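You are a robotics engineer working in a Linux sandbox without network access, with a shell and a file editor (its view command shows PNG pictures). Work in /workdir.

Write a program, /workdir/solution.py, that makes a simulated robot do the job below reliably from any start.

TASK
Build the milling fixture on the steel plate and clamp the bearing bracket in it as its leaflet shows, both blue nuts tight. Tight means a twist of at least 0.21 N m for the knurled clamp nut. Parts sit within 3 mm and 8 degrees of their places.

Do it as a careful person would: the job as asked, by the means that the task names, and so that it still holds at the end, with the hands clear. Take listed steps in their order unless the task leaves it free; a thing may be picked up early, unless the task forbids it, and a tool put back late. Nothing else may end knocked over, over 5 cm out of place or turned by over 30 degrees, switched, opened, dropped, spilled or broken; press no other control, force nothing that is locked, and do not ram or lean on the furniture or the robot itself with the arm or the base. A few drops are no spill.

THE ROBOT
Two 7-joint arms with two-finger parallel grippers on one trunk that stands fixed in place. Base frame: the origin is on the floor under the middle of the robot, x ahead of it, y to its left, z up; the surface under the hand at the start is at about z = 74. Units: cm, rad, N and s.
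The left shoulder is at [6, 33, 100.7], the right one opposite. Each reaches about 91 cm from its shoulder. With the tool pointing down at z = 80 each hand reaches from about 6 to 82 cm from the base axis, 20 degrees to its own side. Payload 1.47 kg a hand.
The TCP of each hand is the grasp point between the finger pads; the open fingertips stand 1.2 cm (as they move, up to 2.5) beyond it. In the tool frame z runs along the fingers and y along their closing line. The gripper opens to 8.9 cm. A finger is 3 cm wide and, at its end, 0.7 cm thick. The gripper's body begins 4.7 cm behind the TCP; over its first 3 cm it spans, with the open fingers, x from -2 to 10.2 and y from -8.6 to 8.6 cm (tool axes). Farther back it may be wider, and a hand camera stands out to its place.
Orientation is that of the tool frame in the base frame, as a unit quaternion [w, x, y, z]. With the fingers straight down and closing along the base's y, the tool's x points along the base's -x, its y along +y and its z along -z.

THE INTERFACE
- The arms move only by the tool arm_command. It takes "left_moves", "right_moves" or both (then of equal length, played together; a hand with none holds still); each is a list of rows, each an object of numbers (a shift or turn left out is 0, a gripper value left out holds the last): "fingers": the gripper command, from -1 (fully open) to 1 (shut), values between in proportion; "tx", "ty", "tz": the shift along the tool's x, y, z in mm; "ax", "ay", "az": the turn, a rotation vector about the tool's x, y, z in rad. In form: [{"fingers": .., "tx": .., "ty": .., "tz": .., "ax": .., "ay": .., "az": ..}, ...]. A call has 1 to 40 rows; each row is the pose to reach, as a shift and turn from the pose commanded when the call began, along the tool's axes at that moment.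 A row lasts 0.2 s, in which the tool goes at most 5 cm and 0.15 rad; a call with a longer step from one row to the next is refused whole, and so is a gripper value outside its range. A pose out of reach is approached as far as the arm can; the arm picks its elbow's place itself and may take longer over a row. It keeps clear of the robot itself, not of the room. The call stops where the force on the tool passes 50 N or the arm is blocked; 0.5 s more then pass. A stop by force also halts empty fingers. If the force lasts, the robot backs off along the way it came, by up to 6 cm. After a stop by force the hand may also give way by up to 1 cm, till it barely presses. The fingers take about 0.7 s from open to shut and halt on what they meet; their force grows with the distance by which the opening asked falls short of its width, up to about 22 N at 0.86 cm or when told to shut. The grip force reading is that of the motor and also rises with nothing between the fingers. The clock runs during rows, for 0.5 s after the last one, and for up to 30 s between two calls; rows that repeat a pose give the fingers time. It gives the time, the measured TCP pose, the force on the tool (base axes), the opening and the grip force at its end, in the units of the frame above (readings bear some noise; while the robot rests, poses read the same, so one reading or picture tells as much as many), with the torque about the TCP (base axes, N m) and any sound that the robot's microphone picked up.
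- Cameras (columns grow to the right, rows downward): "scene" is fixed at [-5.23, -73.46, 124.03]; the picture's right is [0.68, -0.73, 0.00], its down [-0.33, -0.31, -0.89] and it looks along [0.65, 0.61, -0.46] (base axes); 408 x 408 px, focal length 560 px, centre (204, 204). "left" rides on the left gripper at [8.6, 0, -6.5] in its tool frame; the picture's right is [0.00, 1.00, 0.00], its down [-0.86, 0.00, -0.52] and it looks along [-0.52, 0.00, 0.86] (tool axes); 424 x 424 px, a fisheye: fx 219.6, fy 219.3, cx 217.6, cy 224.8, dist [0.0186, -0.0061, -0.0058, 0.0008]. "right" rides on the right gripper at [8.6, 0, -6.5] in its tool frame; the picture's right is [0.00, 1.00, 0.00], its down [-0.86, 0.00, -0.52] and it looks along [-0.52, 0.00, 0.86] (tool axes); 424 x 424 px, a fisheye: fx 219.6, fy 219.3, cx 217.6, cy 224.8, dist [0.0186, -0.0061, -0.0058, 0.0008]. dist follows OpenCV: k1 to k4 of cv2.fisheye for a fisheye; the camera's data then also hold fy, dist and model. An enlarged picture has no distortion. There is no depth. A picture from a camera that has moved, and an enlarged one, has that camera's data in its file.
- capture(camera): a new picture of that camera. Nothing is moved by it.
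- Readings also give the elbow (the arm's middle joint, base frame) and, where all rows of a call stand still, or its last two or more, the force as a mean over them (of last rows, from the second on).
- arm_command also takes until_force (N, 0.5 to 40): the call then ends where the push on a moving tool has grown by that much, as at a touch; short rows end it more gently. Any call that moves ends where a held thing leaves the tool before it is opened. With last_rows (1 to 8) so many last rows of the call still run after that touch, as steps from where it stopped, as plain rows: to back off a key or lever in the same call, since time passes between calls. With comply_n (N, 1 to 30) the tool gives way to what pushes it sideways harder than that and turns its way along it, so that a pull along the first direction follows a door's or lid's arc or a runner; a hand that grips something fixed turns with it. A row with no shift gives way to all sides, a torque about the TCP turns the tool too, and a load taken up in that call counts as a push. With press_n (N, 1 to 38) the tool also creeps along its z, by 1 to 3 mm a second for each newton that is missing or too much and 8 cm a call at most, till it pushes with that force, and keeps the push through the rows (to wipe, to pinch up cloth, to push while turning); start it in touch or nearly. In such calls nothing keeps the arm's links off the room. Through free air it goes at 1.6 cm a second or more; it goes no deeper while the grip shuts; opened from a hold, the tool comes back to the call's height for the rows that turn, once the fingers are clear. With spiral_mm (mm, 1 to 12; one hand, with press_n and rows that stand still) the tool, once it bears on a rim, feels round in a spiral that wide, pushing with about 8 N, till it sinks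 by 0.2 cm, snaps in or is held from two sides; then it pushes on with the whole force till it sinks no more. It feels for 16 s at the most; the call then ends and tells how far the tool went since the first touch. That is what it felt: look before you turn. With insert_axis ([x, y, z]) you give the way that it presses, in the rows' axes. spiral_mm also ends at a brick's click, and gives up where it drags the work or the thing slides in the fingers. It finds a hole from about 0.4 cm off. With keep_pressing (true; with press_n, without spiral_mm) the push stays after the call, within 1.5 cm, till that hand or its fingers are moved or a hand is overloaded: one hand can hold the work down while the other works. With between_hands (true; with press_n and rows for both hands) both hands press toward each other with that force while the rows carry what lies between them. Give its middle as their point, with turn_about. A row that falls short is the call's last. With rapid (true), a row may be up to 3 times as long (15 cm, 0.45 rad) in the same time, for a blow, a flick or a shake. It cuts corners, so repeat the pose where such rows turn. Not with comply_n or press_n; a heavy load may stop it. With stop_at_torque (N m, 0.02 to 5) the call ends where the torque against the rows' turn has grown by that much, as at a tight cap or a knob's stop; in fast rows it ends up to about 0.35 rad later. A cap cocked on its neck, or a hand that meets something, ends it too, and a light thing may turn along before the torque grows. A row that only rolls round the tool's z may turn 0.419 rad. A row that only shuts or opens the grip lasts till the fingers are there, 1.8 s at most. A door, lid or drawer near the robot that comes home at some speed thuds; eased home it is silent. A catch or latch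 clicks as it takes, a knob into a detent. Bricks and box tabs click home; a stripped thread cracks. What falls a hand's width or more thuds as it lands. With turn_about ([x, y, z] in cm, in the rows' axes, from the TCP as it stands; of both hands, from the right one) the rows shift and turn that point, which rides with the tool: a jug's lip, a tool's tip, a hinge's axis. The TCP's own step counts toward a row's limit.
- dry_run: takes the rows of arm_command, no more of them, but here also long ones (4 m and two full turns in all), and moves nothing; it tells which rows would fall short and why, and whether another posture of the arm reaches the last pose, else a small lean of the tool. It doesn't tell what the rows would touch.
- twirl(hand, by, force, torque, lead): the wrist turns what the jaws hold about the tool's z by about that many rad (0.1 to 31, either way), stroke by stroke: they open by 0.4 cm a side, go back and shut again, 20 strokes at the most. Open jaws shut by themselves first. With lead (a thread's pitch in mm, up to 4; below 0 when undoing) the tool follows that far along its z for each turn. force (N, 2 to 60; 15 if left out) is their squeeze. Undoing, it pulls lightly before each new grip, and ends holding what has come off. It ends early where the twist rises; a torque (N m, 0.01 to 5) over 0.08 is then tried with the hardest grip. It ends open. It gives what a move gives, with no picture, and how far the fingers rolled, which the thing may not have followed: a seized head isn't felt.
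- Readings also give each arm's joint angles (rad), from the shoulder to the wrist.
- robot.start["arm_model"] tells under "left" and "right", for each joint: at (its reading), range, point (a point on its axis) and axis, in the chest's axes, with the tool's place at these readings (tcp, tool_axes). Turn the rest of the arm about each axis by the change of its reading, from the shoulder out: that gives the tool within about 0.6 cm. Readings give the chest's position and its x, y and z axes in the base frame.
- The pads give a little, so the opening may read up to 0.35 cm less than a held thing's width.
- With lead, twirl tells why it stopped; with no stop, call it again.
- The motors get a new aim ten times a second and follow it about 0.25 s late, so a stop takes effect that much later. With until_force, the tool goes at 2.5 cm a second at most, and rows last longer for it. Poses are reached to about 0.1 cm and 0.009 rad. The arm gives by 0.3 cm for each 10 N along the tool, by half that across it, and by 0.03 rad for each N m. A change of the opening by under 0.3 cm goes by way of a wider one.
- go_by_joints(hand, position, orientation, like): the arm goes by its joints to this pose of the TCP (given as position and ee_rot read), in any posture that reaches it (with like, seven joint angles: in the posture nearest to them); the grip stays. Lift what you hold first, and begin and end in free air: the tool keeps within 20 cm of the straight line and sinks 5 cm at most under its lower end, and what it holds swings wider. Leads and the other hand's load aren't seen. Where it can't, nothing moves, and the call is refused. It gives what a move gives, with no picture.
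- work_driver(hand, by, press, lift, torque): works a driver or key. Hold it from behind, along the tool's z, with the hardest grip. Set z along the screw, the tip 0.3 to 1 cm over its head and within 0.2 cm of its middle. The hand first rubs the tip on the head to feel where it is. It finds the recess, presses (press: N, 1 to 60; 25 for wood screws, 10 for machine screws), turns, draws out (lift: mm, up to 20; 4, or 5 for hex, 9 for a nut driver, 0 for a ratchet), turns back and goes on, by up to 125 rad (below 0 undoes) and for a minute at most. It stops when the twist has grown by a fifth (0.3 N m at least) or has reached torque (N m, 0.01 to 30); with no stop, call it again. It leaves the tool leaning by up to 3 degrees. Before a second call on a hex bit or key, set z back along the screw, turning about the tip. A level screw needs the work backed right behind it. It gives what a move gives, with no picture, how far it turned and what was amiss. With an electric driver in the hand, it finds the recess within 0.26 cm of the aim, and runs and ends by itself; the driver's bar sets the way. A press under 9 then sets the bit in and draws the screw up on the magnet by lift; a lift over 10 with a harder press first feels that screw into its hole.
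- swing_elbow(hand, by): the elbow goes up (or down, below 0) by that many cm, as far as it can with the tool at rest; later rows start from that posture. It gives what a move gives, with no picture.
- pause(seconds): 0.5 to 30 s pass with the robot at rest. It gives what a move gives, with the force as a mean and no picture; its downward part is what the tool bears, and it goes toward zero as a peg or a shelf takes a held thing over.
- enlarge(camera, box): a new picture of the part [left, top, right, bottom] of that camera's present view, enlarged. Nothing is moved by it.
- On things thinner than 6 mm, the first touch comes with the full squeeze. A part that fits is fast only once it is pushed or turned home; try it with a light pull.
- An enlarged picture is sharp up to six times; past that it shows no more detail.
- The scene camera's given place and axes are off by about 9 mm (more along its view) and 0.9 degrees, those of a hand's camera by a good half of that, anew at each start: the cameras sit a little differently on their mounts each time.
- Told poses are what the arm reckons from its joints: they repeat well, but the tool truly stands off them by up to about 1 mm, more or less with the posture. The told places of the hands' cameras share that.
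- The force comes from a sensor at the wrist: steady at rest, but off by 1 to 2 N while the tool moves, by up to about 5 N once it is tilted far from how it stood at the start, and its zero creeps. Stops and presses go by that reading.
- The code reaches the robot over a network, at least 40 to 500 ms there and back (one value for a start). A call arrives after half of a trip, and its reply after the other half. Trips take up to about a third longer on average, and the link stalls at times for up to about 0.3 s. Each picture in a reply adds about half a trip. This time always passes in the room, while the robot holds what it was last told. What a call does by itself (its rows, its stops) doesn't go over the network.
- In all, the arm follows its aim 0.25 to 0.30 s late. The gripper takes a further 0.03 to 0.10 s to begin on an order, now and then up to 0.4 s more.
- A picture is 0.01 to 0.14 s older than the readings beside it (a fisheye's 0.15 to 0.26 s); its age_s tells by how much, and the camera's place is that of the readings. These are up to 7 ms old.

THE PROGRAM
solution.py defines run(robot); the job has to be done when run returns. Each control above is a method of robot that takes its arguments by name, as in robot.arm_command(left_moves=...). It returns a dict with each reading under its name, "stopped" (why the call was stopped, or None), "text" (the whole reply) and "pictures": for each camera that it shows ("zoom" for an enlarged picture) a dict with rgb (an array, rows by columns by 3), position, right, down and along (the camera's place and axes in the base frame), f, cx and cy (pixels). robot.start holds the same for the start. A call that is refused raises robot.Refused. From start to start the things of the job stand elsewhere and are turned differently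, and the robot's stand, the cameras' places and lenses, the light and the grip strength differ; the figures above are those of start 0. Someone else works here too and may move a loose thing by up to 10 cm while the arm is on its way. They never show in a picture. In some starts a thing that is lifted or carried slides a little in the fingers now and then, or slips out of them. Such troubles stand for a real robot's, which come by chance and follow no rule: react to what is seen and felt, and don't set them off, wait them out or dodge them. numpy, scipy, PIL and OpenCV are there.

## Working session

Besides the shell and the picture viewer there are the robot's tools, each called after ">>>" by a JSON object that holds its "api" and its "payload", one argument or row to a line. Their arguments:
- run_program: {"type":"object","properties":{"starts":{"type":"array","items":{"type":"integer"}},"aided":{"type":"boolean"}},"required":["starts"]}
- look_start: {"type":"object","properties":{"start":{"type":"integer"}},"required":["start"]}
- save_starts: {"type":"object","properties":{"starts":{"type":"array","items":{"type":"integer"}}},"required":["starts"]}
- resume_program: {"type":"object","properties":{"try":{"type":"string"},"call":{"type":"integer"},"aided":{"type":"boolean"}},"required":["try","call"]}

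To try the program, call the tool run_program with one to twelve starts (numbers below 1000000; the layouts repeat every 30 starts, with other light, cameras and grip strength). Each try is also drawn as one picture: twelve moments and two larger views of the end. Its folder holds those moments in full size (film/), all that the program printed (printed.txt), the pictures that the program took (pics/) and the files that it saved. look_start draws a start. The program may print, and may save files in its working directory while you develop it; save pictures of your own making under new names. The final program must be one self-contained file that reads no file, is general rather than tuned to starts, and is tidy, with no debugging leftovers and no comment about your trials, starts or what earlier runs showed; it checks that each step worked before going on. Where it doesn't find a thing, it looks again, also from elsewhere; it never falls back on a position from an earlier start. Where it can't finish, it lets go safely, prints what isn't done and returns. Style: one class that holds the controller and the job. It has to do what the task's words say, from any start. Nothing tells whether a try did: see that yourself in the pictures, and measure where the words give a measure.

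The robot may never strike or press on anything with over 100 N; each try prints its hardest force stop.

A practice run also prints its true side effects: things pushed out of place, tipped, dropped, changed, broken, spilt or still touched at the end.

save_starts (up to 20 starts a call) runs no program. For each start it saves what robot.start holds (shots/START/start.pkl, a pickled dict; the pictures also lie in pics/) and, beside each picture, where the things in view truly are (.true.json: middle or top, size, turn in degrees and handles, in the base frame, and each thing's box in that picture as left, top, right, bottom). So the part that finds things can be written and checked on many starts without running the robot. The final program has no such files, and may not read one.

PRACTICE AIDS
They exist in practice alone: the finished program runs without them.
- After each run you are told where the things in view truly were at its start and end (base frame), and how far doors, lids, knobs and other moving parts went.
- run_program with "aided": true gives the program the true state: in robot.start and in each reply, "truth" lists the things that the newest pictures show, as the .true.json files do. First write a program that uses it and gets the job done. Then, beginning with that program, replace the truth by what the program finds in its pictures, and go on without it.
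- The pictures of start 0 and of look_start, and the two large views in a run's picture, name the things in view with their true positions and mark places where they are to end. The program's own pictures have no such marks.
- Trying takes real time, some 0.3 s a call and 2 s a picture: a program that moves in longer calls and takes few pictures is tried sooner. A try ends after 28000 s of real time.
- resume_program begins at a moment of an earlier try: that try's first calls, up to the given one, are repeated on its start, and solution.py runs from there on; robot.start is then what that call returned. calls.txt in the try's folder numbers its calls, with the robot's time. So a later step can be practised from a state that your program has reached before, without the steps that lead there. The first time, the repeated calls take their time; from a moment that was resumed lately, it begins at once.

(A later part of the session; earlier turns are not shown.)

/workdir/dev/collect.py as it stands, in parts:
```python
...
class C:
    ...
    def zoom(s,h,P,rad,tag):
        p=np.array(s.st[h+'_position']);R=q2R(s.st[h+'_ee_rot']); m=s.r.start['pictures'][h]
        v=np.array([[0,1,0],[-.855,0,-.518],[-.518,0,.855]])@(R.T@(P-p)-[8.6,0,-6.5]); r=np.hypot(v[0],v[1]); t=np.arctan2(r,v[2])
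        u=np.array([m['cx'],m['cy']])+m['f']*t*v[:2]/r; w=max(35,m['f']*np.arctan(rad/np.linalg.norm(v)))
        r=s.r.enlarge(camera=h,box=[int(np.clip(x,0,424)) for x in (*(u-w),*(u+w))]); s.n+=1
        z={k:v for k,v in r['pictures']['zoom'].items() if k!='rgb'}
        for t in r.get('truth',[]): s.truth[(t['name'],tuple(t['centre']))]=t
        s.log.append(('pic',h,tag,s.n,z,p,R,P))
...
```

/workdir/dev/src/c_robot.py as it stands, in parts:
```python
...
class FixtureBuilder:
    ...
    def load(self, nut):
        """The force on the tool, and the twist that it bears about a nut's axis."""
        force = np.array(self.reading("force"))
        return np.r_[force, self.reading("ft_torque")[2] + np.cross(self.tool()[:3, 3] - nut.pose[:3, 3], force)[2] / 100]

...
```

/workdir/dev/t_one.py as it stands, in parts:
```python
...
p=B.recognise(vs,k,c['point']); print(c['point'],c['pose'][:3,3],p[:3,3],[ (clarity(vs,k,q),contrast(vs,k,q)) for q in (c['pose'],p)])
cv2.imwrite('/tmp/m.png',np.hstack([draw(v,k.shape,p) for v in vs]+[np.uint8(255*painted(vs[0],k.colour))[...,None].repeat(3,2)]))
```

>>> {"api": "run_program", "payload": {
  "starts": [391,393,394,395,397,399,401,402,404,406,407,409],
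  "aided": false
}}

```text
start 391: the program ran to its end; ended at 1134 s after 652 calls; force stops 0; side effects: none; picture: runs/023_start391/film.png
truly, at the start (base frame, cm): rest pad middle [49.4, 18.1, 76.1], turned -76.0 degrees; rest pad middle [79.2, 10.2, 75.3], turned 129.0 degrees; rest pad middle [48.8, 21.9, 76.1], turned 40.0 degrees; locating pin middle [55.4, 29.8, 74.7], turned -5.0 degrees; locating pin middle [52.2, 9.8, 76.9], turned -28.0 degrees; heel post middle [49.7, 13.5, 77.0], turned 100.0 degrees; heel post middle [65.6, 27.8, 76.2], turned 156.0 degrees; bearing bracket middle [49.1, -1.7, 76.5], turned 87.0 degrees; clamping strap middle [49.5, -18.1, 75.4], turned -110.0 degrees; thick washer middle [60.0, -26.0, 75.9], turned -90.0 degrees; clamping strap middle [70.1, -43.6, 74.6], turned -3.0 degrees; thick washer middle [60.0, -31.5, 75.9], turned -90.0 degrees; knurled clamp nut middle [45.0, 6.7, 74.9], turned -15.0 degrees; knurled clamp nut middle [57.7, -38.7, 75.7], turned 65.0 degrees; fixture kit board middle [62.0, -8.0, 75.2], turned -90.0 degrees; fixture plate middle [67.0, -8.0, 78.3], turned -90.0 degrees
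truly, at the end (base frame, cm): rest pad middle [68.8, -4.0, 76.9], turned -171.0 degrees; rest pad middle [67.1, -12.0, 76.9], turned 84.0 degrees; rest pad middle [65.4, -3.9, 76.9], turned 25.0 degrees; locating pin middle [65.3, -6.8, 77.7], turned -124.0 degrees; locating pin middle [68.9, -9.1, 77.7], turned -40.0 degrees; heel post middle [67.1, 2.7, 77.8], turned 135.0 degrees; heel post middle [67.1, -18.5, 77.7], turned 144.0 degrees; bearing bracket middle [67.1, -7.9, 79.9], turned 90.0 degrees; clamping strap middle [67.1, -0.1, 79.8], turned 90.0 degrees; thick washer middle [67.1, -15.4, 80.7], turned -75.0 degrees; clamping strap middle [67.1, -15.6, 79.8], turned -89.0 degrees; thick washer middle [67.1, -0.5, 80.7], turned -49.0 degrees; knurled clamp nut middle [67.1, -15.3, 81.9], turned 12.0 degrees; knurled clamp nut middle [67.1, -0.5, 81.9], turned 92.0 degrees; fixed jaw middle [71.0, 49.2, 75.1], turned 92.0 degrees; sliding jaw middle [71.0, 42.8, 75.1], turned 92.0 degrees
Twist measured on the nuts (N m): 0.32, 0.38.

start 393: the program ran to its end; ended at 1113 s after 614 calls; force stops 0; side effects: none; picture: runs/023_start393/film.png
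truly, at the start (base frame, cm): rest pad middle [52.6, 15.3, 76.1], turned 107.0 degrees; rest pad middle [51.7, 11.9, 76.1], turned 87.0 degrees; rest pad middle [70.8, 36.3, 76.1], turned 107.0 degrees; locating pin middle [72.6, 30.5, 76.1], turned 80.0 degrees; locating pin middle [51.1, 3.4, 76.9], turned 104.0 degrees; heel post middle [59.7, 42.8, 76.2], turned 58.0 degrees; heel post middle [43.6, 35.6, 77.0], turned -54.0 degrees; bearing bracket middle [47.0, 23.0, 76.5], turned -90.0 degrees; clamping strap middle [64.6, -25.1, 75.4], turned 128.0 degrees; thick washer middle [55.0, -11.0, 75.9], turned -90.0 degrees; clamping strap middle [44.7, -18.8, 75.4], turned 147.0 degrees; thick washer middle [55.0, -16.5, 75.9], turned -90.0 degrees; knurled clamp nut middle [55.8, -25.1, 75.7], turned -68.0 degrees; knurled clamp nut middle [48.6, -9.9, 75.7], turned -61.0 degrees; fixture kit board middle [57.0, 7.0, 75.2], turned -90.0 degrees; fixture plate middle [62.0, 7.0, 78.3], turned -90.0 degrees
truly, at the end (base frame, cm): rest pad middle [62.1, 3.1, 76.9], turned 46.0 degrees; rest pad middle [60.4, 11.1, 76.9], turned 179.0 degrees; rest pad middle [63.8, 11.1, 76.9], turned 87.0 degrees; locating pin middle [60.3, 8.3, 77.7], turned -11.0 degrees; locating pin middle [63.9, 5.9, 77.7], turned 108.0 degrees; heel post middle [62.1, -3.5, 77.8], turned -22.0 degrees; heel post middle [62.1, 17.7, 77.8], turned -114.0 degrees; bearing bracket middle [62.1, 7.1, 79.9], turned -90.0 degrees; clamping strap middle [62.0, -0.6, 79.8], turned -90.0 degrees; thick washer middle [62.2, 14.5, 80.7], turned -65.0 degrees; clamping strap middle [62.1, 14.9, 79.8], turned 90.0 degrees; thick washer middle [62.0, -0.3, 80.7], turned -75.0 degrees; knurled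 clamp nut middle [62.1, -0.3, 81.9], turned -75.0 degrees; knurled clamp nut middle [62.1, 14.5, 81.9], turned -25.0 degrees; sliding jaw middle [66.0, 57.8, 75.1], turned 92.0 degrees; fixed jaw middle [66.0, 64.2, 75.1], turned 92.0 degrees
Twist measured on the nuts (N m): 0.38, 0.45.

start 394: the program ran to its end; ended at 1209 s after 664 calls; force stops 0; side effects: none; picture: runs/023_start394/film.png
truly, at the start (base frame, cm): rest pad middle [56.8, 1.9, 76.1], turned -99.0 degrees; rest pad middle [77.8, 9.6, 75.3], turned -151.0 degrees; rest pad middle [49.2, 13.2, 76.1], turned 143.0 degrees; locating pin middle [48.0, 18.6, 76.9], turned -163.0 degrees; locating pin middle [53.8, 7.2, 76.9], turned -159.0 degrees; heel post middle [51.7, 20.0, 77.0], turned 110.0 degrees; heel post middle [74.6, 14.8, 77.0], turned -14.0 degrees; bearing bracket middle [47.8, -1.8, 76.5], turned -2.0 degrees; clamping strap middle [66.4, -40.2, 75.4], turned -3.0 degrees; thick washer middle [60.0, -26.0, 75.9], turned -90.0 degrees; clamping strap middle [68.2, -34.3, 75.4], turned 34.0 degrees; thick washer middle [60.0, -31.5, 75.9], turned -90.0 degrees; knurled clamp nut middle [56.0, -16.3, 75.7], turned -17.0 degrees; knurled clamp nut middle [47.5, -39.6, 75.7], turned 80.0 degrees; fixture kit board middle [62.0, -8.0, 75.2], turned -90.0 degrees; fixture plate middle [67.0, -8.0, 78.3], turned -90.0 degrees
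truly, at the end (base frame, cm): rest pad middle [68.6, -3.9, 76.9], turned -138.0 degrees; rest pad middle [66.9, -11.9, 76.9], turned 170.0 degrees; rest pad middle [65.2, -3.9, 76.9], turned 124.0 degrees; locating pin middle [65.1, -6.7, 77.7], turned -124.0 degrees; locating pin middle [68.7, -9.1, 77.7], turned -179.0 degrees; heel post middle [66.9, 2.7, 77.8], turned 140.0 degrees; heel post middle [66.9, -18.5, 77.8], turned 1.0 degrees; bearing bracket middle [66.9, -7.9, 79.9], turned -90.0 degrees; clamping strap middle [67.0, -15.7, 79.8], turned -90.0 degrees; thick washer middle [66.9, -15.3, 80.7], turned -75.0 degrees; clamping strap middle [66.9, -0.1, 79.8], turned 89.0 degrees; thick washer middle [66.9, -0.6, 80.7], turned -66.0 degrees; knurled clamp nut middle [66.9, -0.5, 81.9], turned -13.0 degrees; knurled clamp nut middle [66.9, -15.3, 81.9], turned 107.0 degrees; fixed jaw middle [71.0, 49.2, 75.1], turned 92.0 degrees; sliding jaw middle [71.0, 42.8, 75.1], turned 92.0 degrees
Twist measured on the nuts (N m): 0.39, 0.33.

start 395: the program ran to its end; ended at 1763 s after 753 calls; force stops 0; side effects: none; picture: runs/023_start395/film.png
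truly, at the start (base frame, cm): rest pad middle [70.7, 36.8, 75.3], turned 55.0 degrees; rest pad middle [54.1, 39.4, 75.3], turned 132.0 degrees; rest pad middle [73.7, 40.3, 75.3], turned -19.0 degrees; locating pin middle [46.2, 20.6, 76.1], turned -31.0 degrees; locating pin middle [51.9, 15.7, 76.9], turned 7.0 degrees; heel post middle [67.3, 17.5, 77.0], turned -121.0 degrees; heel post middle [53.5, 21.1, 77.0], turned -86.0 degrees; bearing bracket middle [48.6, -2.2, 76.5], turned 163.0 degrees; clamping strap middle [64.7, -33.6, 75.1], turned -48.0 degrees; thick washer middle [60.0, -16.0, 75.9], turned -90.0 degrees; clamping strap middle [74.5, -23.7, 75.4], turned -157.0 degrees; thick washer middle [60.0, -21.5, 75.9], turned -90.0 degrees; knurled clamp nut middle [43.7, 6.0, 74.9], turned -20.0 degrees; knurled clamp nut middle [45.1, -19.0, 74.9], turned 94.0 degrees; fixture kit board middle [62.0, 2.0, 75.2], turned -90.0 degrees; fixture plate middle [67.0, 2.0, 78.3], turned -90.0 degrees
truly, at the end (base frame, cm): rest pad middle [65.3, 6.0, 76.9], turned 75.0 degrees; rest pad middle [68.7, 6.0, 76.9], turned 97.0 degrees; rest pad middle [67.0, -2.0, 76.9], turned -161.0 degrees; locating pin middle [68.8, 0.8, 77.7], turned -41.0 degrees; locating pin middle [65.2, 3.2, 77.7], turned -68.0 degrees; heel post middle [67.0, 12.6, 77.8], turned -105.0 degrees; heel post middle [67.0, -8.6, 77.8], turned -146.0 degrees; bearing bracket middle [67.0, 1.9, 79.9], turned 90.0 degrees; clamping strap middle [67.1, -5.8, 79.8], turned -90.0 degrees; thick washer middle [67.0, 9.3, 80.7], turned -66.0 degrees; clamping strap middle [67.1, 9.7, 79.8], turned 90.0 degrees; thick washer middle [67.0, -5.4, 80.7], turned -83.0 degrees; knurled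 clamp nut middle [64.5, 8.7, 78.1], turned 25.0 degrees; knurled clamp nut middle [67.0, 9.4, 82.6], turned 27.0 degrees; fixed jaw middle [71.0, 59.2, 75.1], turned 92.0 degrees; sliding jaw middle [71.0, 52.8, 75.1], turned 92.0 degrees
Trying again: the rest pad slipped out of the fingers.
Trying again: the clamp nut slipped out of the fingers.
Trying again: no clamp nut was found that a hand can take.
Trying again: no clamp nut was found that a hand can take.
Trying again: no clamp nut was found that a hand can take.
Trying again: no clamp nut was found that a hand can take.
Trying again: no clamp nut was found that a hand can take.
Trying again: no clamp nut was found that a hand can take.
Trying again: no clamp nut was found that a hand can take.
Trying again: no clamp nut was found that a hand can take.
Trying again: no clamp nut was found that a hand can take.
Trying again: no clamp nut was found that a hand can take.
Trying again: no clamp nut was found that a hand can take.
Trying again: no clamp nut was found that a hand can take.
Trying again: no clamp nut was found that a hand can take.
Trying again: no clamp nut was found that a hand can take.
Trying again: no clamp nut was found that a hand can take.
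Trying again: no clamp nut was found that a hand can take.
Trying again: no clamp nut was found that a hand can take.
Trying again: no clamp nut was found that a hand can take.
Trying again: no clamp nut was found that a hand can take.
Trying again: no clamp nut was found that a hand can take.
Stopping: a clamp nut could not be put in its place.
Not done: 1 x clamp nut not in place.
Twist measured on the nuts (N m): 0.00.
Not done: not both nuts are tight.

start 397: the program ran to its end; ended at 1335 s after 703 calls; force stops 0; side effects: none; picture: runs/023_start397/film.png
truly, at the start (base frame, cm): rest pad middle [78.9, 4.0, 75.3], turned -123.0 degrees; rest pad middle [53.1, 29.6, 75.3], turned 114.0 degrees; rest pad middle [49.5, -12.1, 76.1], turned -80.0 degrees; locating pin middle [60.5, 27.2, 74.9], turned 23.0 degrees; locating pin middle [67.4, 29.1, 74.8], turned -179.0 degrees; heel post middle [74.7, 11.5, 77.0], turned 108.0 degrees; heel post middle [57.1, 27.4, 76.2], turned -101.0 degrees; bearing bracket middle [49.7, 0.7, 76.5], turned 120.0 degrees; clamping strap middle [45.9, -24.9, 75.1], turned 72.0 degrees; thick washer middle [60.0, -26.0, 75.9], turned -90.0 degrees; clamping strap middle [69.6, -38.1, 75.4], turned -41.0 degrees; thick washer middle [60.0, -31.5, 75.9], turned -90.0 degrees; knurled clamp nut middle [51.7, -24.3, 75.7], turned -22.0 degrees; knurled clamp nut middle [61.2, -36.6, 75.7], turned 11.0 degrees; fixture plate middle [67.0, -8.0, 78.3], turned -90.0 degrees; fixture kit board middle [62.0, -8.0, 75.2], turned -90.0 degrees
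truly, at the end (base frame, cm): rest pad middle [67.2, -11.8, 76.9], turned -168.0 degrees; rest pad middle [65.5, -3.8, 76.9], turned 134.0 degrees; rest pad middle [68.9, -3.8, 76.9], turned -130.0 degrees; locating pin middle [65.4, -6.6, 77.7], turned -99.0 degrees; locating pin middle [69.0, -9.0, 77.7], turned 54.0 degrees; heel post middle [67.1, -18.5, 77.8], turned 123.0 degrees; heel post middle [67.2, 2.8, 77.8], turned -160.0 degrees; bearing bracket middle [67.2, -7.8, 79.9], turned 90.0 degrees; clamping strap middle [67.2, -15.6, 79.8], turned -90.0 degrees; thick washer middle [67.1, -15.2, 80.7], turned -75.0 degrees; clamping strap middle [67.2, -0.2, 79.8], turned 90.0 degrees; thick washer middle [67.2, -0.5, 80.7], turned -55.0 degrees; knurled clamp nut middle [67.2, -0.4, 81.9], turned -24.0 degrees; knurled clamp nut middle [67.1, -15.2, 81.9], turned 24.0 degrees; fixed jaw middle [71.0, 49.2, 75.1], turned 92.0 degrees; sliding jaw middle [71.0, 42.8, 75.1], turned 92.0 degrees
Twist measured on the nuts (N m): 0.35, 0.37.

start 399: the program ran to its end; ended at 1336 s after 720 calls; force stops 0; side effects: none; picture: runs/023_start399/film.png
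truly, at the start (base frame, cm): rest pad middle [44.5, -2.0, 75.3], turned -156.0 degrees; rest pad middle [57.4, -9.8, 76.1], turned -139.0 degrees; rest pad middle [73.5, 11.1, 76.1], turned -46.0 degrees; locating pin middle [47.7, 7.2, 76.9], turned 98.0 degrees; locating pin middle [57.4, 24.4, 74.7], turned 18.0 degrees; heel post middle [74.0, 7.1, 77.0], turned 57.0 degrees; heel post middle [47.8, 2.4, 77.0], turned -88.0 degrees; bearing bracket middle [47.8, -10.8, 76.5], turned 46.0 degrees; clamping strap middle [67.8, -48.2, 75.0], turned 173.0 degrees; thick washer middle [60.0, -31.0, 75.9], turned -90.0 degrees; clamping strap middle [50.8, -20.0, 75.4], turned -12.0 degrees; thick washer middle [60.0, -36.5, 75.9], turned -90.0 degrees; knurled clamp nut middle [75.5, -33.5, 75.7], turned -7.0 degrees; knurled clamp nut middle [44.1, -34.0, 74.9], turned -106.0 degrees; fixture plate middle [67.0, -13.0, 78.3], turned -90.0 degrees; fixture kit board middle [62.0, -13.0, 75.2], turned -90.0 degrees
truly, at the end (base frame, cm): rest pad middle [68.8, -9.0, 76.9], turned 139.0 degrees; rest pad middle [67.1, -17.0, 76.9], turned -82.0 degrees; rest pad middle [65.4, -9.0, 76.9], turned -46.0 degrees; locating pin middle [68.9, -14.1, 77.7], turned 78.0 degrees; locating pin middle [65.3, -11.7, 77.7], turned -14.0 degrees; heel post middle [67.1, -23.6, 77.7], turned 72.0 degrees; heel post middle [67.1, -2.3, 77.7], turned -73.0 degrees; bearing bracket middle [67.1, -12.9, 79.9], turned 90.0 degrees; clamping strap middle [67.1, -20.7, 79.8], turned -90.0 degrees; thick washer middle [67.1, -5.6, 80.7], turned -65.0 degrees; clamping strap middle [67.2, -5.1, 79.8], turned 91.0 degrees; thick washer middle [67.0, -20.4, 80.7], turned -80.0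 degrees; knurled clamp nut middle [67.1, -20.3, 81.9], turned 25.0 degrees; knurled clamp nut middle [67.1, -5.5, 81.9], turned -68.0 degrees; fixed jaw middle [71.0, 44.2, 75.1], turned 92.0 degrees; sliding jaw middle [71.0, 37.8, 75.1], turned 92.0 degrees
Trying again: the rest pad slipped out of the fingers.
Trying again: the rest pad slipped out of the fingers.
Twist measured on the nuts (N m): 0.38, 0.32.

start 401: the program ran to its end; ended at 1961 s after 1070 calls; force stops 0; side effects: none; picture: runs/023_start401/film.png
truly, at the start (base frame, cm): rest pad middle [52.1, 17.6, 76.1], turned -65.0 degrees; rest pad middle [72.5, 11.4, 76.1], turned 112.0 degrees; rest pad middle [52.0, 24.9, 76.1], turned -170.0 degrees; locating pin middle [66.3, 25.7, 76.9], turned 95.0 degrees; locating pin middle [76.6, 8.1, 76.9], turned -133.0 degrees; heel post middle [52.4, 5.6, 77.0], turned 14.0 degrees; heel post middle [49.9, 0.4, 77.0], turned -54.0 degrees; bearing bracket middle [48.7, -10.7, 76.5], turned -114.0 degrees; clamping strap middle [65.8, -28.4, 75.4], turned 121.0 degrees; thick washer middle [60.0, -26.0, 75.9], turned -90.0 degrees; clamping strap middle [70.9, -39.5, 75.4], turned -74.0 degrees; thick washer middle [60.0, -31.5, 75.9], turned -90.0 degrees; knurled clamp nut middle [62.4, -35.9, 75.7], turned -131.0 degrees; knurled clamp nut middle [52.1, -37.0, 75.7], turned 178.0 degrees; fixture kit board middle [62.0, -8.0, 75.2], turned -90.0 degrees; fixture plate middle [67.0, -8.0, 78.3], turned -90.0 degrees
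truly, at the end (base frame, cm): rest pad middle [68.9, -4.0, 76.9], turned -35.0 degrees; rest pad middle [67.2, -12.0, 76.9], turned 36.0 degrees; rest pad middle [65.5, -4.0, 76.9], turned -140.0 degrees; locating pin middle [69.0, -9.2, 77.7], turned -35.0 degrees; locating pin middle [65.4, -6.8, 77.7], turned -106.0 degrees; heel post middle [67.2, -18.6, 77.8], turned 105.0 degrees; heel post middle [67.2, 2.6, 77.7], turned -4.0 degrees; bearing bracket middle [67.3, -8.0, 79.9], turned -90.0 degrees; clamping strap middle [67.2, -15.8, 79.8], turned -89.0 degrees; thick washer middle [67.2, -15.4, 80.7], turned -75.0 degrees; clamping strap middle [67.2, -0.2, 79.8], turned 90.0 degrees; thick washer middle [67.3, -0.6, 80.7], turned -56.0 degrees; knurled clamp nut middle [67.2, -0.6, 81.9], turned -94.0 degrees; knurled clamp nut middle [67.2, -15.4, 81.9], turned -177.0 degrees; fixed jaw middle [71.0, 49.2, 75.1], turned 92.0 degrees; sliding jaw middle [71.0, 42.8, 75.1], turned 92.0 degrees
Trying again: the locating pin slipped out of the fingers.
Trying again: the locating pin slipped out of the fingers.
Trying again: the heel post slipped out of the fingers.
Trying again: no heel post was found that a hand can take.
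Trying again: no heel post was found that a hand can take.
Trying again: no heel post was found that a hand can take.
Twist measured on the nuts (N m): 0.34, 0.33.

start 402: the program ran to its end; ended at 1201 s after 603 calls; force stops 0; side effects: none; picture: runs/023_start402/film.png
truly, at the start (base frame, cm): rest pad middle [39.7, -3.7, 75.3], turned -12.0 degrees; rest pad middle [42.8, 17.6, 76.1], turned -126.0 degrees; rest pad middle [58.5, 32.6, 75.3], turned 108.0 degrees; locating pin middle [47.2, 14.9, 75.5], turned -74.0 degrees; locating pin middle [62.7, 30.2, 76.9], turned 167.0 degrees; heel post middle [43.0, 0.7, 77.0], turned -1.0 degrees; heel post middle [69.3, 31.9, 76.2], turned -34.0 degrees; bearing bracket middle [48.0, -9.8, 76.5], turned -121.0 degrees; clamping strap middle [69.4, -35.2, 75.4], turned 55.0 degrees; thick washer middle [55.0, -21.0, 75.9], turned -90.0 degrees; clamping strap middle [45.9, -35.6, 75.4], turned 3.0 degrees; thick washer middle [55.0, -26.5, 75.9], turned -90.0 degrees; knurled clamp nut middle [44.9, -19.0, 75.7], turned -176.0 degrees; knurled clamp nut middle [43.3, -25.5, 75.7], turned 88.0 degrees; fixture plate middle [62.0, -3.0, 78.3], turned -90.0 degrees; fixture kit board middle [57.0, -3.0, 75.2], turned -90.0 degrees
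truly, at the end (base frame, cm): rest pad middle [60.4, 1.0, 76.9], turned 53.0 degrees; rest pad middle [62.0, -7.0, 76.9], turned -157.0 degrees; rest pad middle [63.8, 1.0, 76.9], turned 78.0 degrees; locating pin middle [60.2, -1.8, 77.7], turned 31.0 degrees; locating pin middle [63.9, -4.2, 77.7], turned 142.0 degrees; heel post middle [62.1, 7.6, 77.7], turned -16.0 degrees; heel post middle [62.0, -13.6, 77.7], turned -102.0 degrees; bearing bracket middle [62.1, -3.0, 79.9], turned -90.0 degrees; clamping strap middle [62.1, -10.8, 79.8], turned -90.0 degrees; thick washer middle [62.1, 4.4, 80.7], turned -68.0 degrees; clamping strap middle [62.1, 4.7, 79.8], turned 90.0 degrees; thick washer middle [62.0, -10.4, 80.7], turned -70.0 degrees; knurled clamp nut middle [62.0, -10.4, 81.9], turned -162.0 degrees; knurled clamp nut middle [62.0, 4.4, 81.9], turned 123.0 degrees; fixed jaw middle [66.0, 54.2, 75.1], turned 92.0 degrees; sliding jaw middle [66.0, 47.8, 75.1], turned 92.0 degrees
Trying again: the heel post slipped out of the fingers.
Twist measured on the nuts (N m): 0.40, 0.34.

start 404: the program ran to its end; ended at 1174 s after 699 calls; force stops 0; side effects: none; picture: runs/023_start404/film.png
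truly, at the start (base frame, cm): rest pad middle [48.1, 34.6, 74.9], turned -157.0 degrees; rest pad middle [66.8, 33.4, 75.3], turned 170.0 degrees; rest pad middle [42.9, -0.7, 76.1], turned 7.0 degrees; locating pin middle [49.1, 17.7, 76.9], turned 27.0 degrees; locating pin middle [71.0, 8.4, 76.9], turned 176.0 degrees; heel post middle [41.5, 9.2, 76.2], turned 121.0 degrees; heel post middle [52.5, -2.2, 77.0], turned -111.0 degrees; bearing bracket middle [43.5, -21.7, 76.5], turned -36.0 degrees; clamping strap middle [66.1, -20.7, 75.4], turned 177.0 degrees; thick washer middle [55.0, -21.0, 75.9], turned -90.0 degrees; clamping strap middle [54.4, -36.1, 75.4], turned 95.0 degrees; thick washer middle [55.0, -26.5, 75.9], turned -90.0 degrees; knurled clamp nut middle [65.0, -27.6, 75.7], turned 9.0 degrees; knurled clamp nut middle [68.0, -36.5, 75.7], turned -131.0 degrees; towel middle [84.6, 19.5, 75.9], its own corners [[82.9, 18.6, 74.1], [78.7, 11.1, 75.2], [89.6, 11.0, 74.1], [93.1, 31.3, 74.1]], 25% lying open; fixture plate middle [62.0, -3.0, 78.3], turned -90.0 degrees
truly, at the end (base frame, cm): rest pad middle [62.1, -7.1, 76.9], turned -46.0 degrees; rest pad middle [60.4, 0.9, 76.9], turned -170.0 degrees; rest pad middle [63.8, 0.9, 76.9], turned 22.0 degrees; locating pin middle [63.8, -4.3, 77.7], turned -4.0 degrees; locating pin middle [60.2, -2.0, 77.8], turned 102.0 degrees; heel post middle [62.1, 7.5, 77.8], turned 86.0 degrees; heel post middle [62.0, -13.7, 77.8], turned -158.0 degrees; bearing bracket middle [62.0, -3.2, 79.9], turned -89.0 degrees; clamping strap middle [62.1, -10.8, 79.8], turned -91.0 degrees; thick washer middle [62.0, -10.5, 80.7], turned -58.0 degrees; clamping strap middle [62.0, 4.7, 79.8], turned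 89.0 degrees; thick washer middle [62.1, 4.3, 80.7], turned -61.0 degrees; knurled clamp nut middle [62.1, 4.3, 81.9], turned 51.0 degrees; knurled clamp nut middle [62.0, -10.5, 81.9], turned -117.0 degrees; fixed jaw middle [66.0, 54.2, 75.1], turned 92.0 degrees; sliding jaw middle [66.0, 47.8, 75.1], turned 92.0 degrees
Twist measured on the nuts (N m): 0.36, 0.31.

start 406: the program ran to its end; ended at 1239 s after 606 calls; force stops 0; side effects: none; picture: runs/023_start406/film.png
truly, at the start (base frame, cm): rest pad middle [52.2, 7.5, 76.1], turned -128.0 degrees; rest pad middle [47.2, 27.3, 75.3], turned 36.0 degrees; rest pad middle [66.5, 28.2, 75.3], turned -14.0 degrees; locating pin middle [60.3, 25.3, 76.9], turned -14.0 degrees; locating pin middle [47.1, 16.4, 76.9], turned -50.0 degrees; heel post middle [54.5, 29.2, 76.2], turned 149.0 degrees; heel post middle [38.9, 1.3, 76.2], turned -124.0 degrees; bearing bracket middle [45.5, -9.4, 76.5], turned -83.0 degrees; clamping strap middle [57.0, -40.0, 75.4], turned -149.0 degrees; thick washer middle [55.0, -26.0, 75.9], turned -90.0 degrees; clamping strap middle [60.1, -30.0, 75.4], turned -109.0 degrees; thick washer middle [55.0, -31.5, 75.9], turned -90.0 degrees; knurled clamp nut middle [48.7, 2.3, 75.7], turned -147.0 degrees; knurled clamp nut middle [42.9, -25.2, 75.7], turned -2.0 degrees; fixture kit board middle [57.0, -8.0, 75.2], turned -90.0 degrees; fixture plate middle [62.0, -8.0, 78.3], turned -90.0 degrees
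truly, at the end (base frame, cm): rest pad middle [62.0, -12.0, 76.9], turned -143.0 degrees; rest pad middle [60.3, -4.0, 76.9], turned 72.0 degrees; rest pad middle [63.7, -4.0, 76.9], turned -49.0 degrees; locating pin middle [60.2, -6.7, 77.8], turned -89.0 degrees; locating pin middle [63.8, -9.2, 77.7], turned -72.0 degrees; heel post middle [62.0, -18.6, 77.7], turned 73.0 degrees; heel post middle [62.0, 2.6, 77.8], turned -139.0 degrees; bearing bracket middle [62.0, -7.9, 79.9], turned -90.0 degrees; clamping strap middle [62.0, -15.6, 79.8], turned -90.0 degrees; thick washer middle [62.0, -15.4, 80.7], turned -82.0 degrees; clamping strap middle [62.0, -0.2, 79.8], turned 91.0 degrees; thick washer middle [62.0, -0.6, 80.7], turned -60.0 degrees; knurled clamp nut middle [62.0, -15.4, 81.9], turned -176.0 degrees; knurled clamp nut middle [62.0, -0.6, 81.9], turned 11.0 degrees; fixed jaw middle [66.0, 49.2, 75.1], turned 92.0 degrees; sliding jaw middle [66.0, 42.8, 75.1], turned 92.0 degrees
Twist measured on the nuts (N m): 0.38, 0.51.

start 407: the program ran to its end; ended at 1110 s after 616 calls; force stops 0; side effects: none; picture: runs/023_start407/film.png
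truly, at the start (base frame, cm): rest pad middle [74.1, 7.7, 75.3], turned 159.0 degrees; rest pad middle [71.1, 13.3, 76.1], turned -7.0 degrees; rest pad middle [64.7, 32.0, 75.3], turned 106.0 degrees; locating pin middle [51.8, 34.6, 76.1], turned 83.0 degrees; locating pin middle [39.1, -1.6, 76.1], turned -78.0 degrees; heel post middle [58.8, 29.6, 77.0], turned 155.0 degrees; heel post middle [49.8, 32.1, 75.1], turned -156.0 degrees; bearing bracket middle [43.1, 6.6, 76.5], turned 102.0 degrees; clamping strap middle [43.8, -26.3, 75.4], turned -157.0 degrees; thick washer middle [55.0, -21.0, 75.9], turned -90.0 degrees; clamping strap middle [44.7, -36.4, 75.4], turned -100.0 degrees; thick washer middle [55.0, -26.5, 75.9], turned -90.0 degrees; knurled clamp nut middle [44.8, -17.6, 75.7], turned -4.0 degrees; knurled clamp nut middle [49.8, -10.1, 75.7], turned 28.0 degrees; fixture plate middle [62.0, -3.0, 78.3], turned -90.0 degrees; fixture kit board middle [57.0, -3.0, 75.2], turned -90.0 degrees
truly, at the end (base frame, cm): rest pad middle [62.1, -6.9, 76.9], turned 118.0 degrees; rest pad middle [60.4, 1.1, 76.9], turned 23.0 degrees; rest pad middle [63.9, 1.1, 76.9], turned 81.0 degrees; locating pin middle [60.4, -1.7, 77.8], turned -10.0 degrees; locating pin middle [64.0, -4.2, 77.8], turned -71.0 degrees; heel post middle [62.1, 7.7, 77.7], turned 95.0 degrees; heel post middle [62.1, -13.5, 77.8], turned 57.0 degrees; bearing bracket middle [62.3, -3.0, 79.9], turned 89.0 degrees; clamping strap middle [62.2, 4.8, 79.8], turned 91.0 degrees; thick washer middle [62.2, 4.5, 80.7], turned -63.0 degrees; clamping strap middle [62.2, -10.6, 79.8], turned -90.0 degrees; thick washer middle [62.1, -10.3, 80.7], turned -71.0 degrees; knurled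 clamp nut middle [62.1, -10.3, 81.9], turned -12.0 degrees; knurled clamp nut middle [62.1, 4.5, 81.9], turned 44.0 degrees; fixed jaw middle [66.0, 54.2, 75.1], turned 92.0 degrees; sliding jaw middle [66.0, 47.8, 75.1], turned 92.0 degrees
Twist measured on the nuts (N m): 0.49, 0.32.

start 409: the program ran to its end; ended at 1114 s after 679 calls; force stops 0; side effects: none; picture: runs/023_start409/film.png
truly, at the start (base frame, cm): rest pad middle [47.8, 2.4, 76.1], turned 59.0 degrees; rest pad middle [69.0, 11.6, 76.1], turned 179.0 degrees; rest pad middle [45.6, 17.8, 76.1], turned 134.0 degrees; locating pin middle [46.8, 25.5, 76.9], turned 41.0 degrees; locating pin middle [56.5, 28.1, 76.1], turned -66.0 degrees; heel post middle [56.2, 24.5, 77.0], turned 89.0 degrees; heel post middle [73.3, -0.1, 76.2], turned -127.0 degrees; bearing bracket middle [47.1, -10.5, 76.5], turned -168.0 degrees; clamping strap middle [66.7, -31.5, 75.4], turned -69.0 degrees; thick washer middle [55.0, -26.0, 75.9], turned -90.0 degrees; clamping strap middle [49.2, -24.4, 75.4], turned 75.0 degrees; thick washer middle [55.0, -31.5, 75.9], turned -90.0 degrees; knurled clamp nut middle [40.5, -37.2, 74.9], turned -73.0 degrees; knurled clamp nut middle [37.3, -14.5, 74.9], turned -155.0 degrees; fixture kit board middle [57.0, -8.0, 75.2], turned -90.0 degrees; fixture plate middle [62.0, -8.0, 78.3], turned -90.0 degrees
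truly, at the end (base frame, cm): rest pad middle [60.3, -4.0, 76.9], turned 104.0 degrees; rest pad middle [62.0, -12.0, 76.9], turned 139.0 degrees; rest pad middle [63.7, -4.0, 76.9], turned 123.0 degrees; locating pin middle [63.8, -9.2, 77.7], turned 20.0 degrees; locating pin middle [60.2, -6.8, 77.7], turned 154.0 degrees; heel post middle [62.0, 2.6, 77.8], turned 39.0 degrees; heel post middle [62.0, -18.6, 77.8], turned -107.0 degrees; bearing bracket middle [62.0, -8.0, 79.9], turned -90.0 degrees; clamping strap middle [62.0, -15.8, 79.8], turned -89.0 degrees; thick washer middle [61.9, -15.4, 80.7], turned -75.0 degrees; clamping strap middle [62.1, -0.2, 79.8], turned 91.0 degrees; thick washer middle [62.0, -0.7, 80.7], turned -59.0 degrees; knurled clamp nut middle [62.0, -0.6, 81.9], turned -34.0 degrees; knurled clamp nut middle [62.0, -15.4, 81.9], turned -176.0 degrees; fixed jaw middle [66.0, 49.2, 75.1], turned 92.0 degrees; sliding jaw middle [66.0, 42.8, 75.1], turned 92.0 degrees
Twist measured on the nuts (N m): 0.36, 0.46.
```

```bash
cd /workdir; cp solution.py dev/solution_v8_clean.py; ls runs/023_start395; ls runs/023_start395/pics | wc -l; grep -n -i -E "left the tool" runs/023_start395/calls.txt | cut -c1-200; head -3 runs/023_start395/calls.txt | cut -c1-200; tail -5 runs/023_start395/calls.txt | cut -c1-200; ls runs/023_start395/pics | tail -150 | grep png | tr '\n' ' '
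```

```text
calls.txt
film
film.png
pics
printed.txt
solution.py
416
1 5.7 s go_by_joints
2 9.5 s go_by_joints
3 12.3 s arm_command
749 1725.6 s arm_command
750 1725.8 s enlarge
751 1756.0 s dry_run
752 1759.7 s arm_command
753 1762.6 s go_by_joints
580_zoom.png 583_zoom.png 586_zoom.png 590_zoom.png 593_zoom.png 596_zoom.png 599_zoom.png 602_zoom.png 605_zoom.png 608_zoom.png 612_zoom.png 615_zoom.png 618_zoom.png 621_zoom.png 624_zoom.png 627_zoom.png 630_zoom.png 634_zoom.png 637_zoom.png 640_zoom.png 643_zoom.png 646_zoom.png 649_zoom.png 653_zoom.png 656_zoom.png 659_zoom.png 662_zoom.png 665_zoom.png 668_zoom.png 671_zoom.png 674_zoom.png 678_zoom.png 681_zoom.png 684_zoom.png 687_zoom.png 690_zoom.png 693_zoom.png 696_zoom.png 699_zoom.png 703_zoom.png 706_zoom.png 709_zoom.png 712_zoom.png 715_zoom.png 718_zoom.png 721_zoom.png 724_zoom.png 728_zoom.png 731_zoom.png 734_zoom.png 737_zoom.png 740_zoom.png 743_zoom.png 746_zoom.png 749_zoom.png 753_zoom.png 756_zoom.png 759_zoom.png 762_zoom.png 765_zoom.png 768_zoom.png 771_zoom.png 774_zoom.png 778_zoom.png 781_zoom.png 784_zoom.png 787_zoom.png 790_zoom.png 793_zoom.png 796_zoom.png 799_zoom.png 802_zoom.png 806_zoom.png 809_zoom.png 812_zoom.png 
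```

```bash
cd /workdir; python3 - <<'E'
import glob,json,os
for f in sorted(glob.glob('runs/023_start395/pics/*zoom.json')):
    n=int(os.path.basename(f).split('_')[0])
    if 470<n<660:
        j=json.load(open(f)); print(n,[round(x,1) for x in j['position']],[round(x,2) for x in j['along']],round(j['f']))
E
sed -n '440,560p' runs/023_start395/calls.txt | awk '{printf "%s:%s:%s ", $1,$2,substr($4,1,3)}'
```

```text
472 [68.4, -19.1, 86.8] [-0.5, -0.14, -0.86] 1254
479 [75.2, -2.3, 91.5] [-0.49, -0.17, -0.86] 1037
480 [75.2, -2.3, 91.5] [-0.49, -0.17, -0.86] 99
486 [75.3, -2.5, 91.3] [-0.49, -0.17, -0.85] 1234
492 [51.2, 1.7, 86.0] [-0.45, 0.26, -0.86] 1012
502 [61.9, 14.4, 104.6] [-0.24, -0.0, -0.97] 357
506 [67.9, 4.5, 104.6] [-0.24, -0.0, -0.97] 360
509 [64.4, 2.6, 96.1] [-0.31, 0.13, -0.94] 954
512 [66.9, 13.4, 96.2] [-0.23, 0.09, -0.97] 930
516 [53.9, -19.0, 86.2] [-0.52, -0.0, -0.85] 1024
524 [74.9, 12.9, 92.5] [-0.46, -0.22, -0.86] 845
525 [74.9, 12.9, 92.5] [-0.46, -0.22, -0.86] 139
532 [71.1, 1.3, 93.7] [-0.22, 0.47, -0.85] 1018
538 [55.7, -36.7, 104.5] [-0.24, -0.0, -0.97] 355
541 [77.7, -36.8, 104.6] [-0.24, -0.0, -0.97] 361
544 [77.8, -20.9, 104.7] [-0.24, -0.0, -0.97] 358
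547 [55.8, -20.8, 104.6] [-0.24, -0.0, -0.97] 357
550 [55.8, -4.8, 104.5] [-0.24, -0.0, -0.97] 357
553 [77.8, -4.9, 104.5] [-0.24, -0.0, -0.97] 357
558 [78.0, 11.0, 104.6] [-0.24, -0.0, -0.97] 357
561 [56.0, 11.0, 104.6] [-0.24, -0.0, -0.97] 357
564 [56.0, 27.0, 104.6] [-0.24, -0.0, -0.97] 356
567 [78.0, 27.0, 104.5] [-0.24, -0.0, -0.97] 356
570 [63.2, 2.9, 96.1] [-0.26, 0.22, -0.94] 958
574 [62.5, 15.5, 95.4] [0.05, -0.02, -1.0] 929
577 [59.6, 13.4, 104.6] [-0.25, 0.0, -0.97] 357
580 [65.6, 3.5, 104.7] [-0.24, -0.0, -0.97] 360
583 [66.3, 1.9, 95.8] [-0.4, 0.16, -0.9] 954
586 [63.8, 14.9, 95.9] [-0.04, 0.01, -1.0] 933
590 [59.6, 13.4, 104.6] [-0.24, 0.0, -0.97] 360
593 [65.6, 3.4, 104.6] [-0.24, 0.0, -0.97] 360
596 [66.2, 2.1, 95.8] [-0.4, 0.16, -0.9] 956
599 [65.0, 14.5, 96.1] [-0.32, -0.11, -0.94] 946
602 [59.6, 13.6, 104.6] [-0.24, -0.0, -0.97] 357
605 [65.6, 3.6, 104.6] [-0.24, -0.0, -0.97] 357
608 [66.1, 2.0, 95.9] [-0.39, 0.16, -0.9] 954
612 [65.0, 14.4, 96.1] [-0.32, -0.1, -0.94] 933
615 [59.6, 13.6, 104.6] [-0.24, -0.0, -0.97] 356
618 [65.5, 3.5, 104.6] [-0.24, -0.0, -0.97] 356
621 [62.9, 3.2, 96.2] [-0.22, 0.09, -0.97] 952
624 [63.8, 14.8, 95.9] [-0.04, 0.02, -1.0] 932
627 [67.4, 3.2, 95.3] [-0.48, 0.19, -0.86] 954
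630 [69.8, 14.1, 95.8] [-0.4, 0.15, -0.9] 933
634 [67.8, 1.3, 95.7] [-0.48, 0.19, -0.86] 958
637 [65.3, 14.2, 96.5] [-0.13, 0.06, -0.99] 929
640 [59.6, 13.4, 104.6] [-0.24, 0.0, -0.97] 356
643 [65.6, 3.5, 104.7] [-0.24, -0.0, -0.97] 360
646 [66.3, 1.9, 95.9] [-0.4, 0.16, -0.9] 952
649 [63.8, 14.8, 95.9] [-0.04, 0.02, -1.0] 932
653 [59.6, 13.5, 104.6] [-0.24, -0.0, -0.97] 359
656 [65.7, 3.5, 104.6] [-0.24, -0.0, -0.97] 360
659 [66.2, 1.9, 95.9] [-0.39, 0.17, -0.9] 954
440:780.6:arm 441:780.9:dry 442:785.1:arm 443:786.2:arm 444:786.4:enl 445:787.7:arm 446:790.0:arm 447:791.4:arm 448:793.5:arm 449:793.8:dry 450:797.3:arm 451:798.5:arm 452:798.9:dry 453:801.4:arm 454:801.5:enl 455:801.9:dry 456:804.2:arm 457:804.4:enl 458:804.9:dry 459:807.2:arm 460:807.4:enl 461:807.8:dry 462:810.1:arm 463:810.2:enl 464:840.4:dry 465:844.1:arm 466:845.0:arm 467:845.2:enl 468:846.9:arm 469:849.1:arm 470:850.2:arm 471:852.1:arm 472:852.4:dry 473:855.9:arm 474:856.0:enl 475:856.8:enl 476:858.2:arm 477:860.0:arm 478:863.3:arm 479:866.0:arm 480:867.1:arm 481:868.6:arm 482:868.7:enl 483:898.9:dry 484:903.0:arm 485:903.2:dry 486:905.9:arm 487:906.0:enl 488:906.4:dry 489:909.1:arm 490:909.2:enl 491:909.7:dry 492:912.1:arm 493:912.3:enl 494:912.7:dry 495:915.4:arm 496:915.5:enl 497:916.0:dry 498:918.5:arm 499:918.6:enl 500:919.0:dry 501:921.7:arm 502:921.9:enl 503:922.2:dry 504:926.5:arm 505:926.8:dry 506:930.8:arm 507:931.0:enl 508:931.4:dry 509:934.0:arm 510:934.2:enl 511:934.6:dry 512:937.1:arm 513:937.2:enl 514:937.6:dry 515:940.3:arm 516:940.5:enl 517:941.4:dry 518:944.3:arm 519:944.4:enl 520:944.8:dry 521:947.3:arm 522:947.5:enl 523:977.6:dry 524:980.1:arm 525:980.3:enl 526:980.7:dry 527:983.0:arm 528:983.1:enl 529:983.7:dry 530:986.2:arm 531:986.3:enl 532:986.7:dry 533:989.0:arm 534:989.1:enl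 535:1019.3:dry 536:1021.8:arm 537:1022.0:enl 538:1022.4:dry 539:1024.7:arm 540:1024.8:enl 541:1025.5:dry 542:1028.0:arm 543:1028.1:enl 544:1028.5:dry 545:1031.4:arm 546:1031.6:enl 547:1061.8:dry 548:1064.0:arm 549:1064.2:enl 550:1064.6:dry 551:1066.9:arm 552:1067.0:enl 553:1067.7:dry 554:1070.2:arm 555:1070.3:enl 556:1070.7:dry 557:1073.6:arm 558:1073.8:enl 559:1103.9:dry 560:1106.2:arm 
```

```bash
cd /workdir; cat > dev/pm.py <<'E'
import sys,cv2,glob,numpy as np
# pm.py RUN_startS N N ... -> /tmp/m.png (raw pictures)
t=[]
for n in sys.argv[2:]:
    im=cv2.resize(cv2.imread(glob.glob(f'/workdir/runs/{sys.argv[1]}/pics/{int(n):03d}_*.png')[0]),(400,400)); cv2.putText(im,n,(3,16),0,.6,(0,255,255),2); t.append(im)
while len(t)%4: t.append(0*t[0])
cv2.imwrite('/tmp/m.png',np.vstack([np.hstack(t[i:i+4]) for i in range(0,len(t),4)]))
E
python3 dev/pm.py 023_start395 502 506 509 512 532 570 574 583 586 599 627 630
```

```text
(no output)
```

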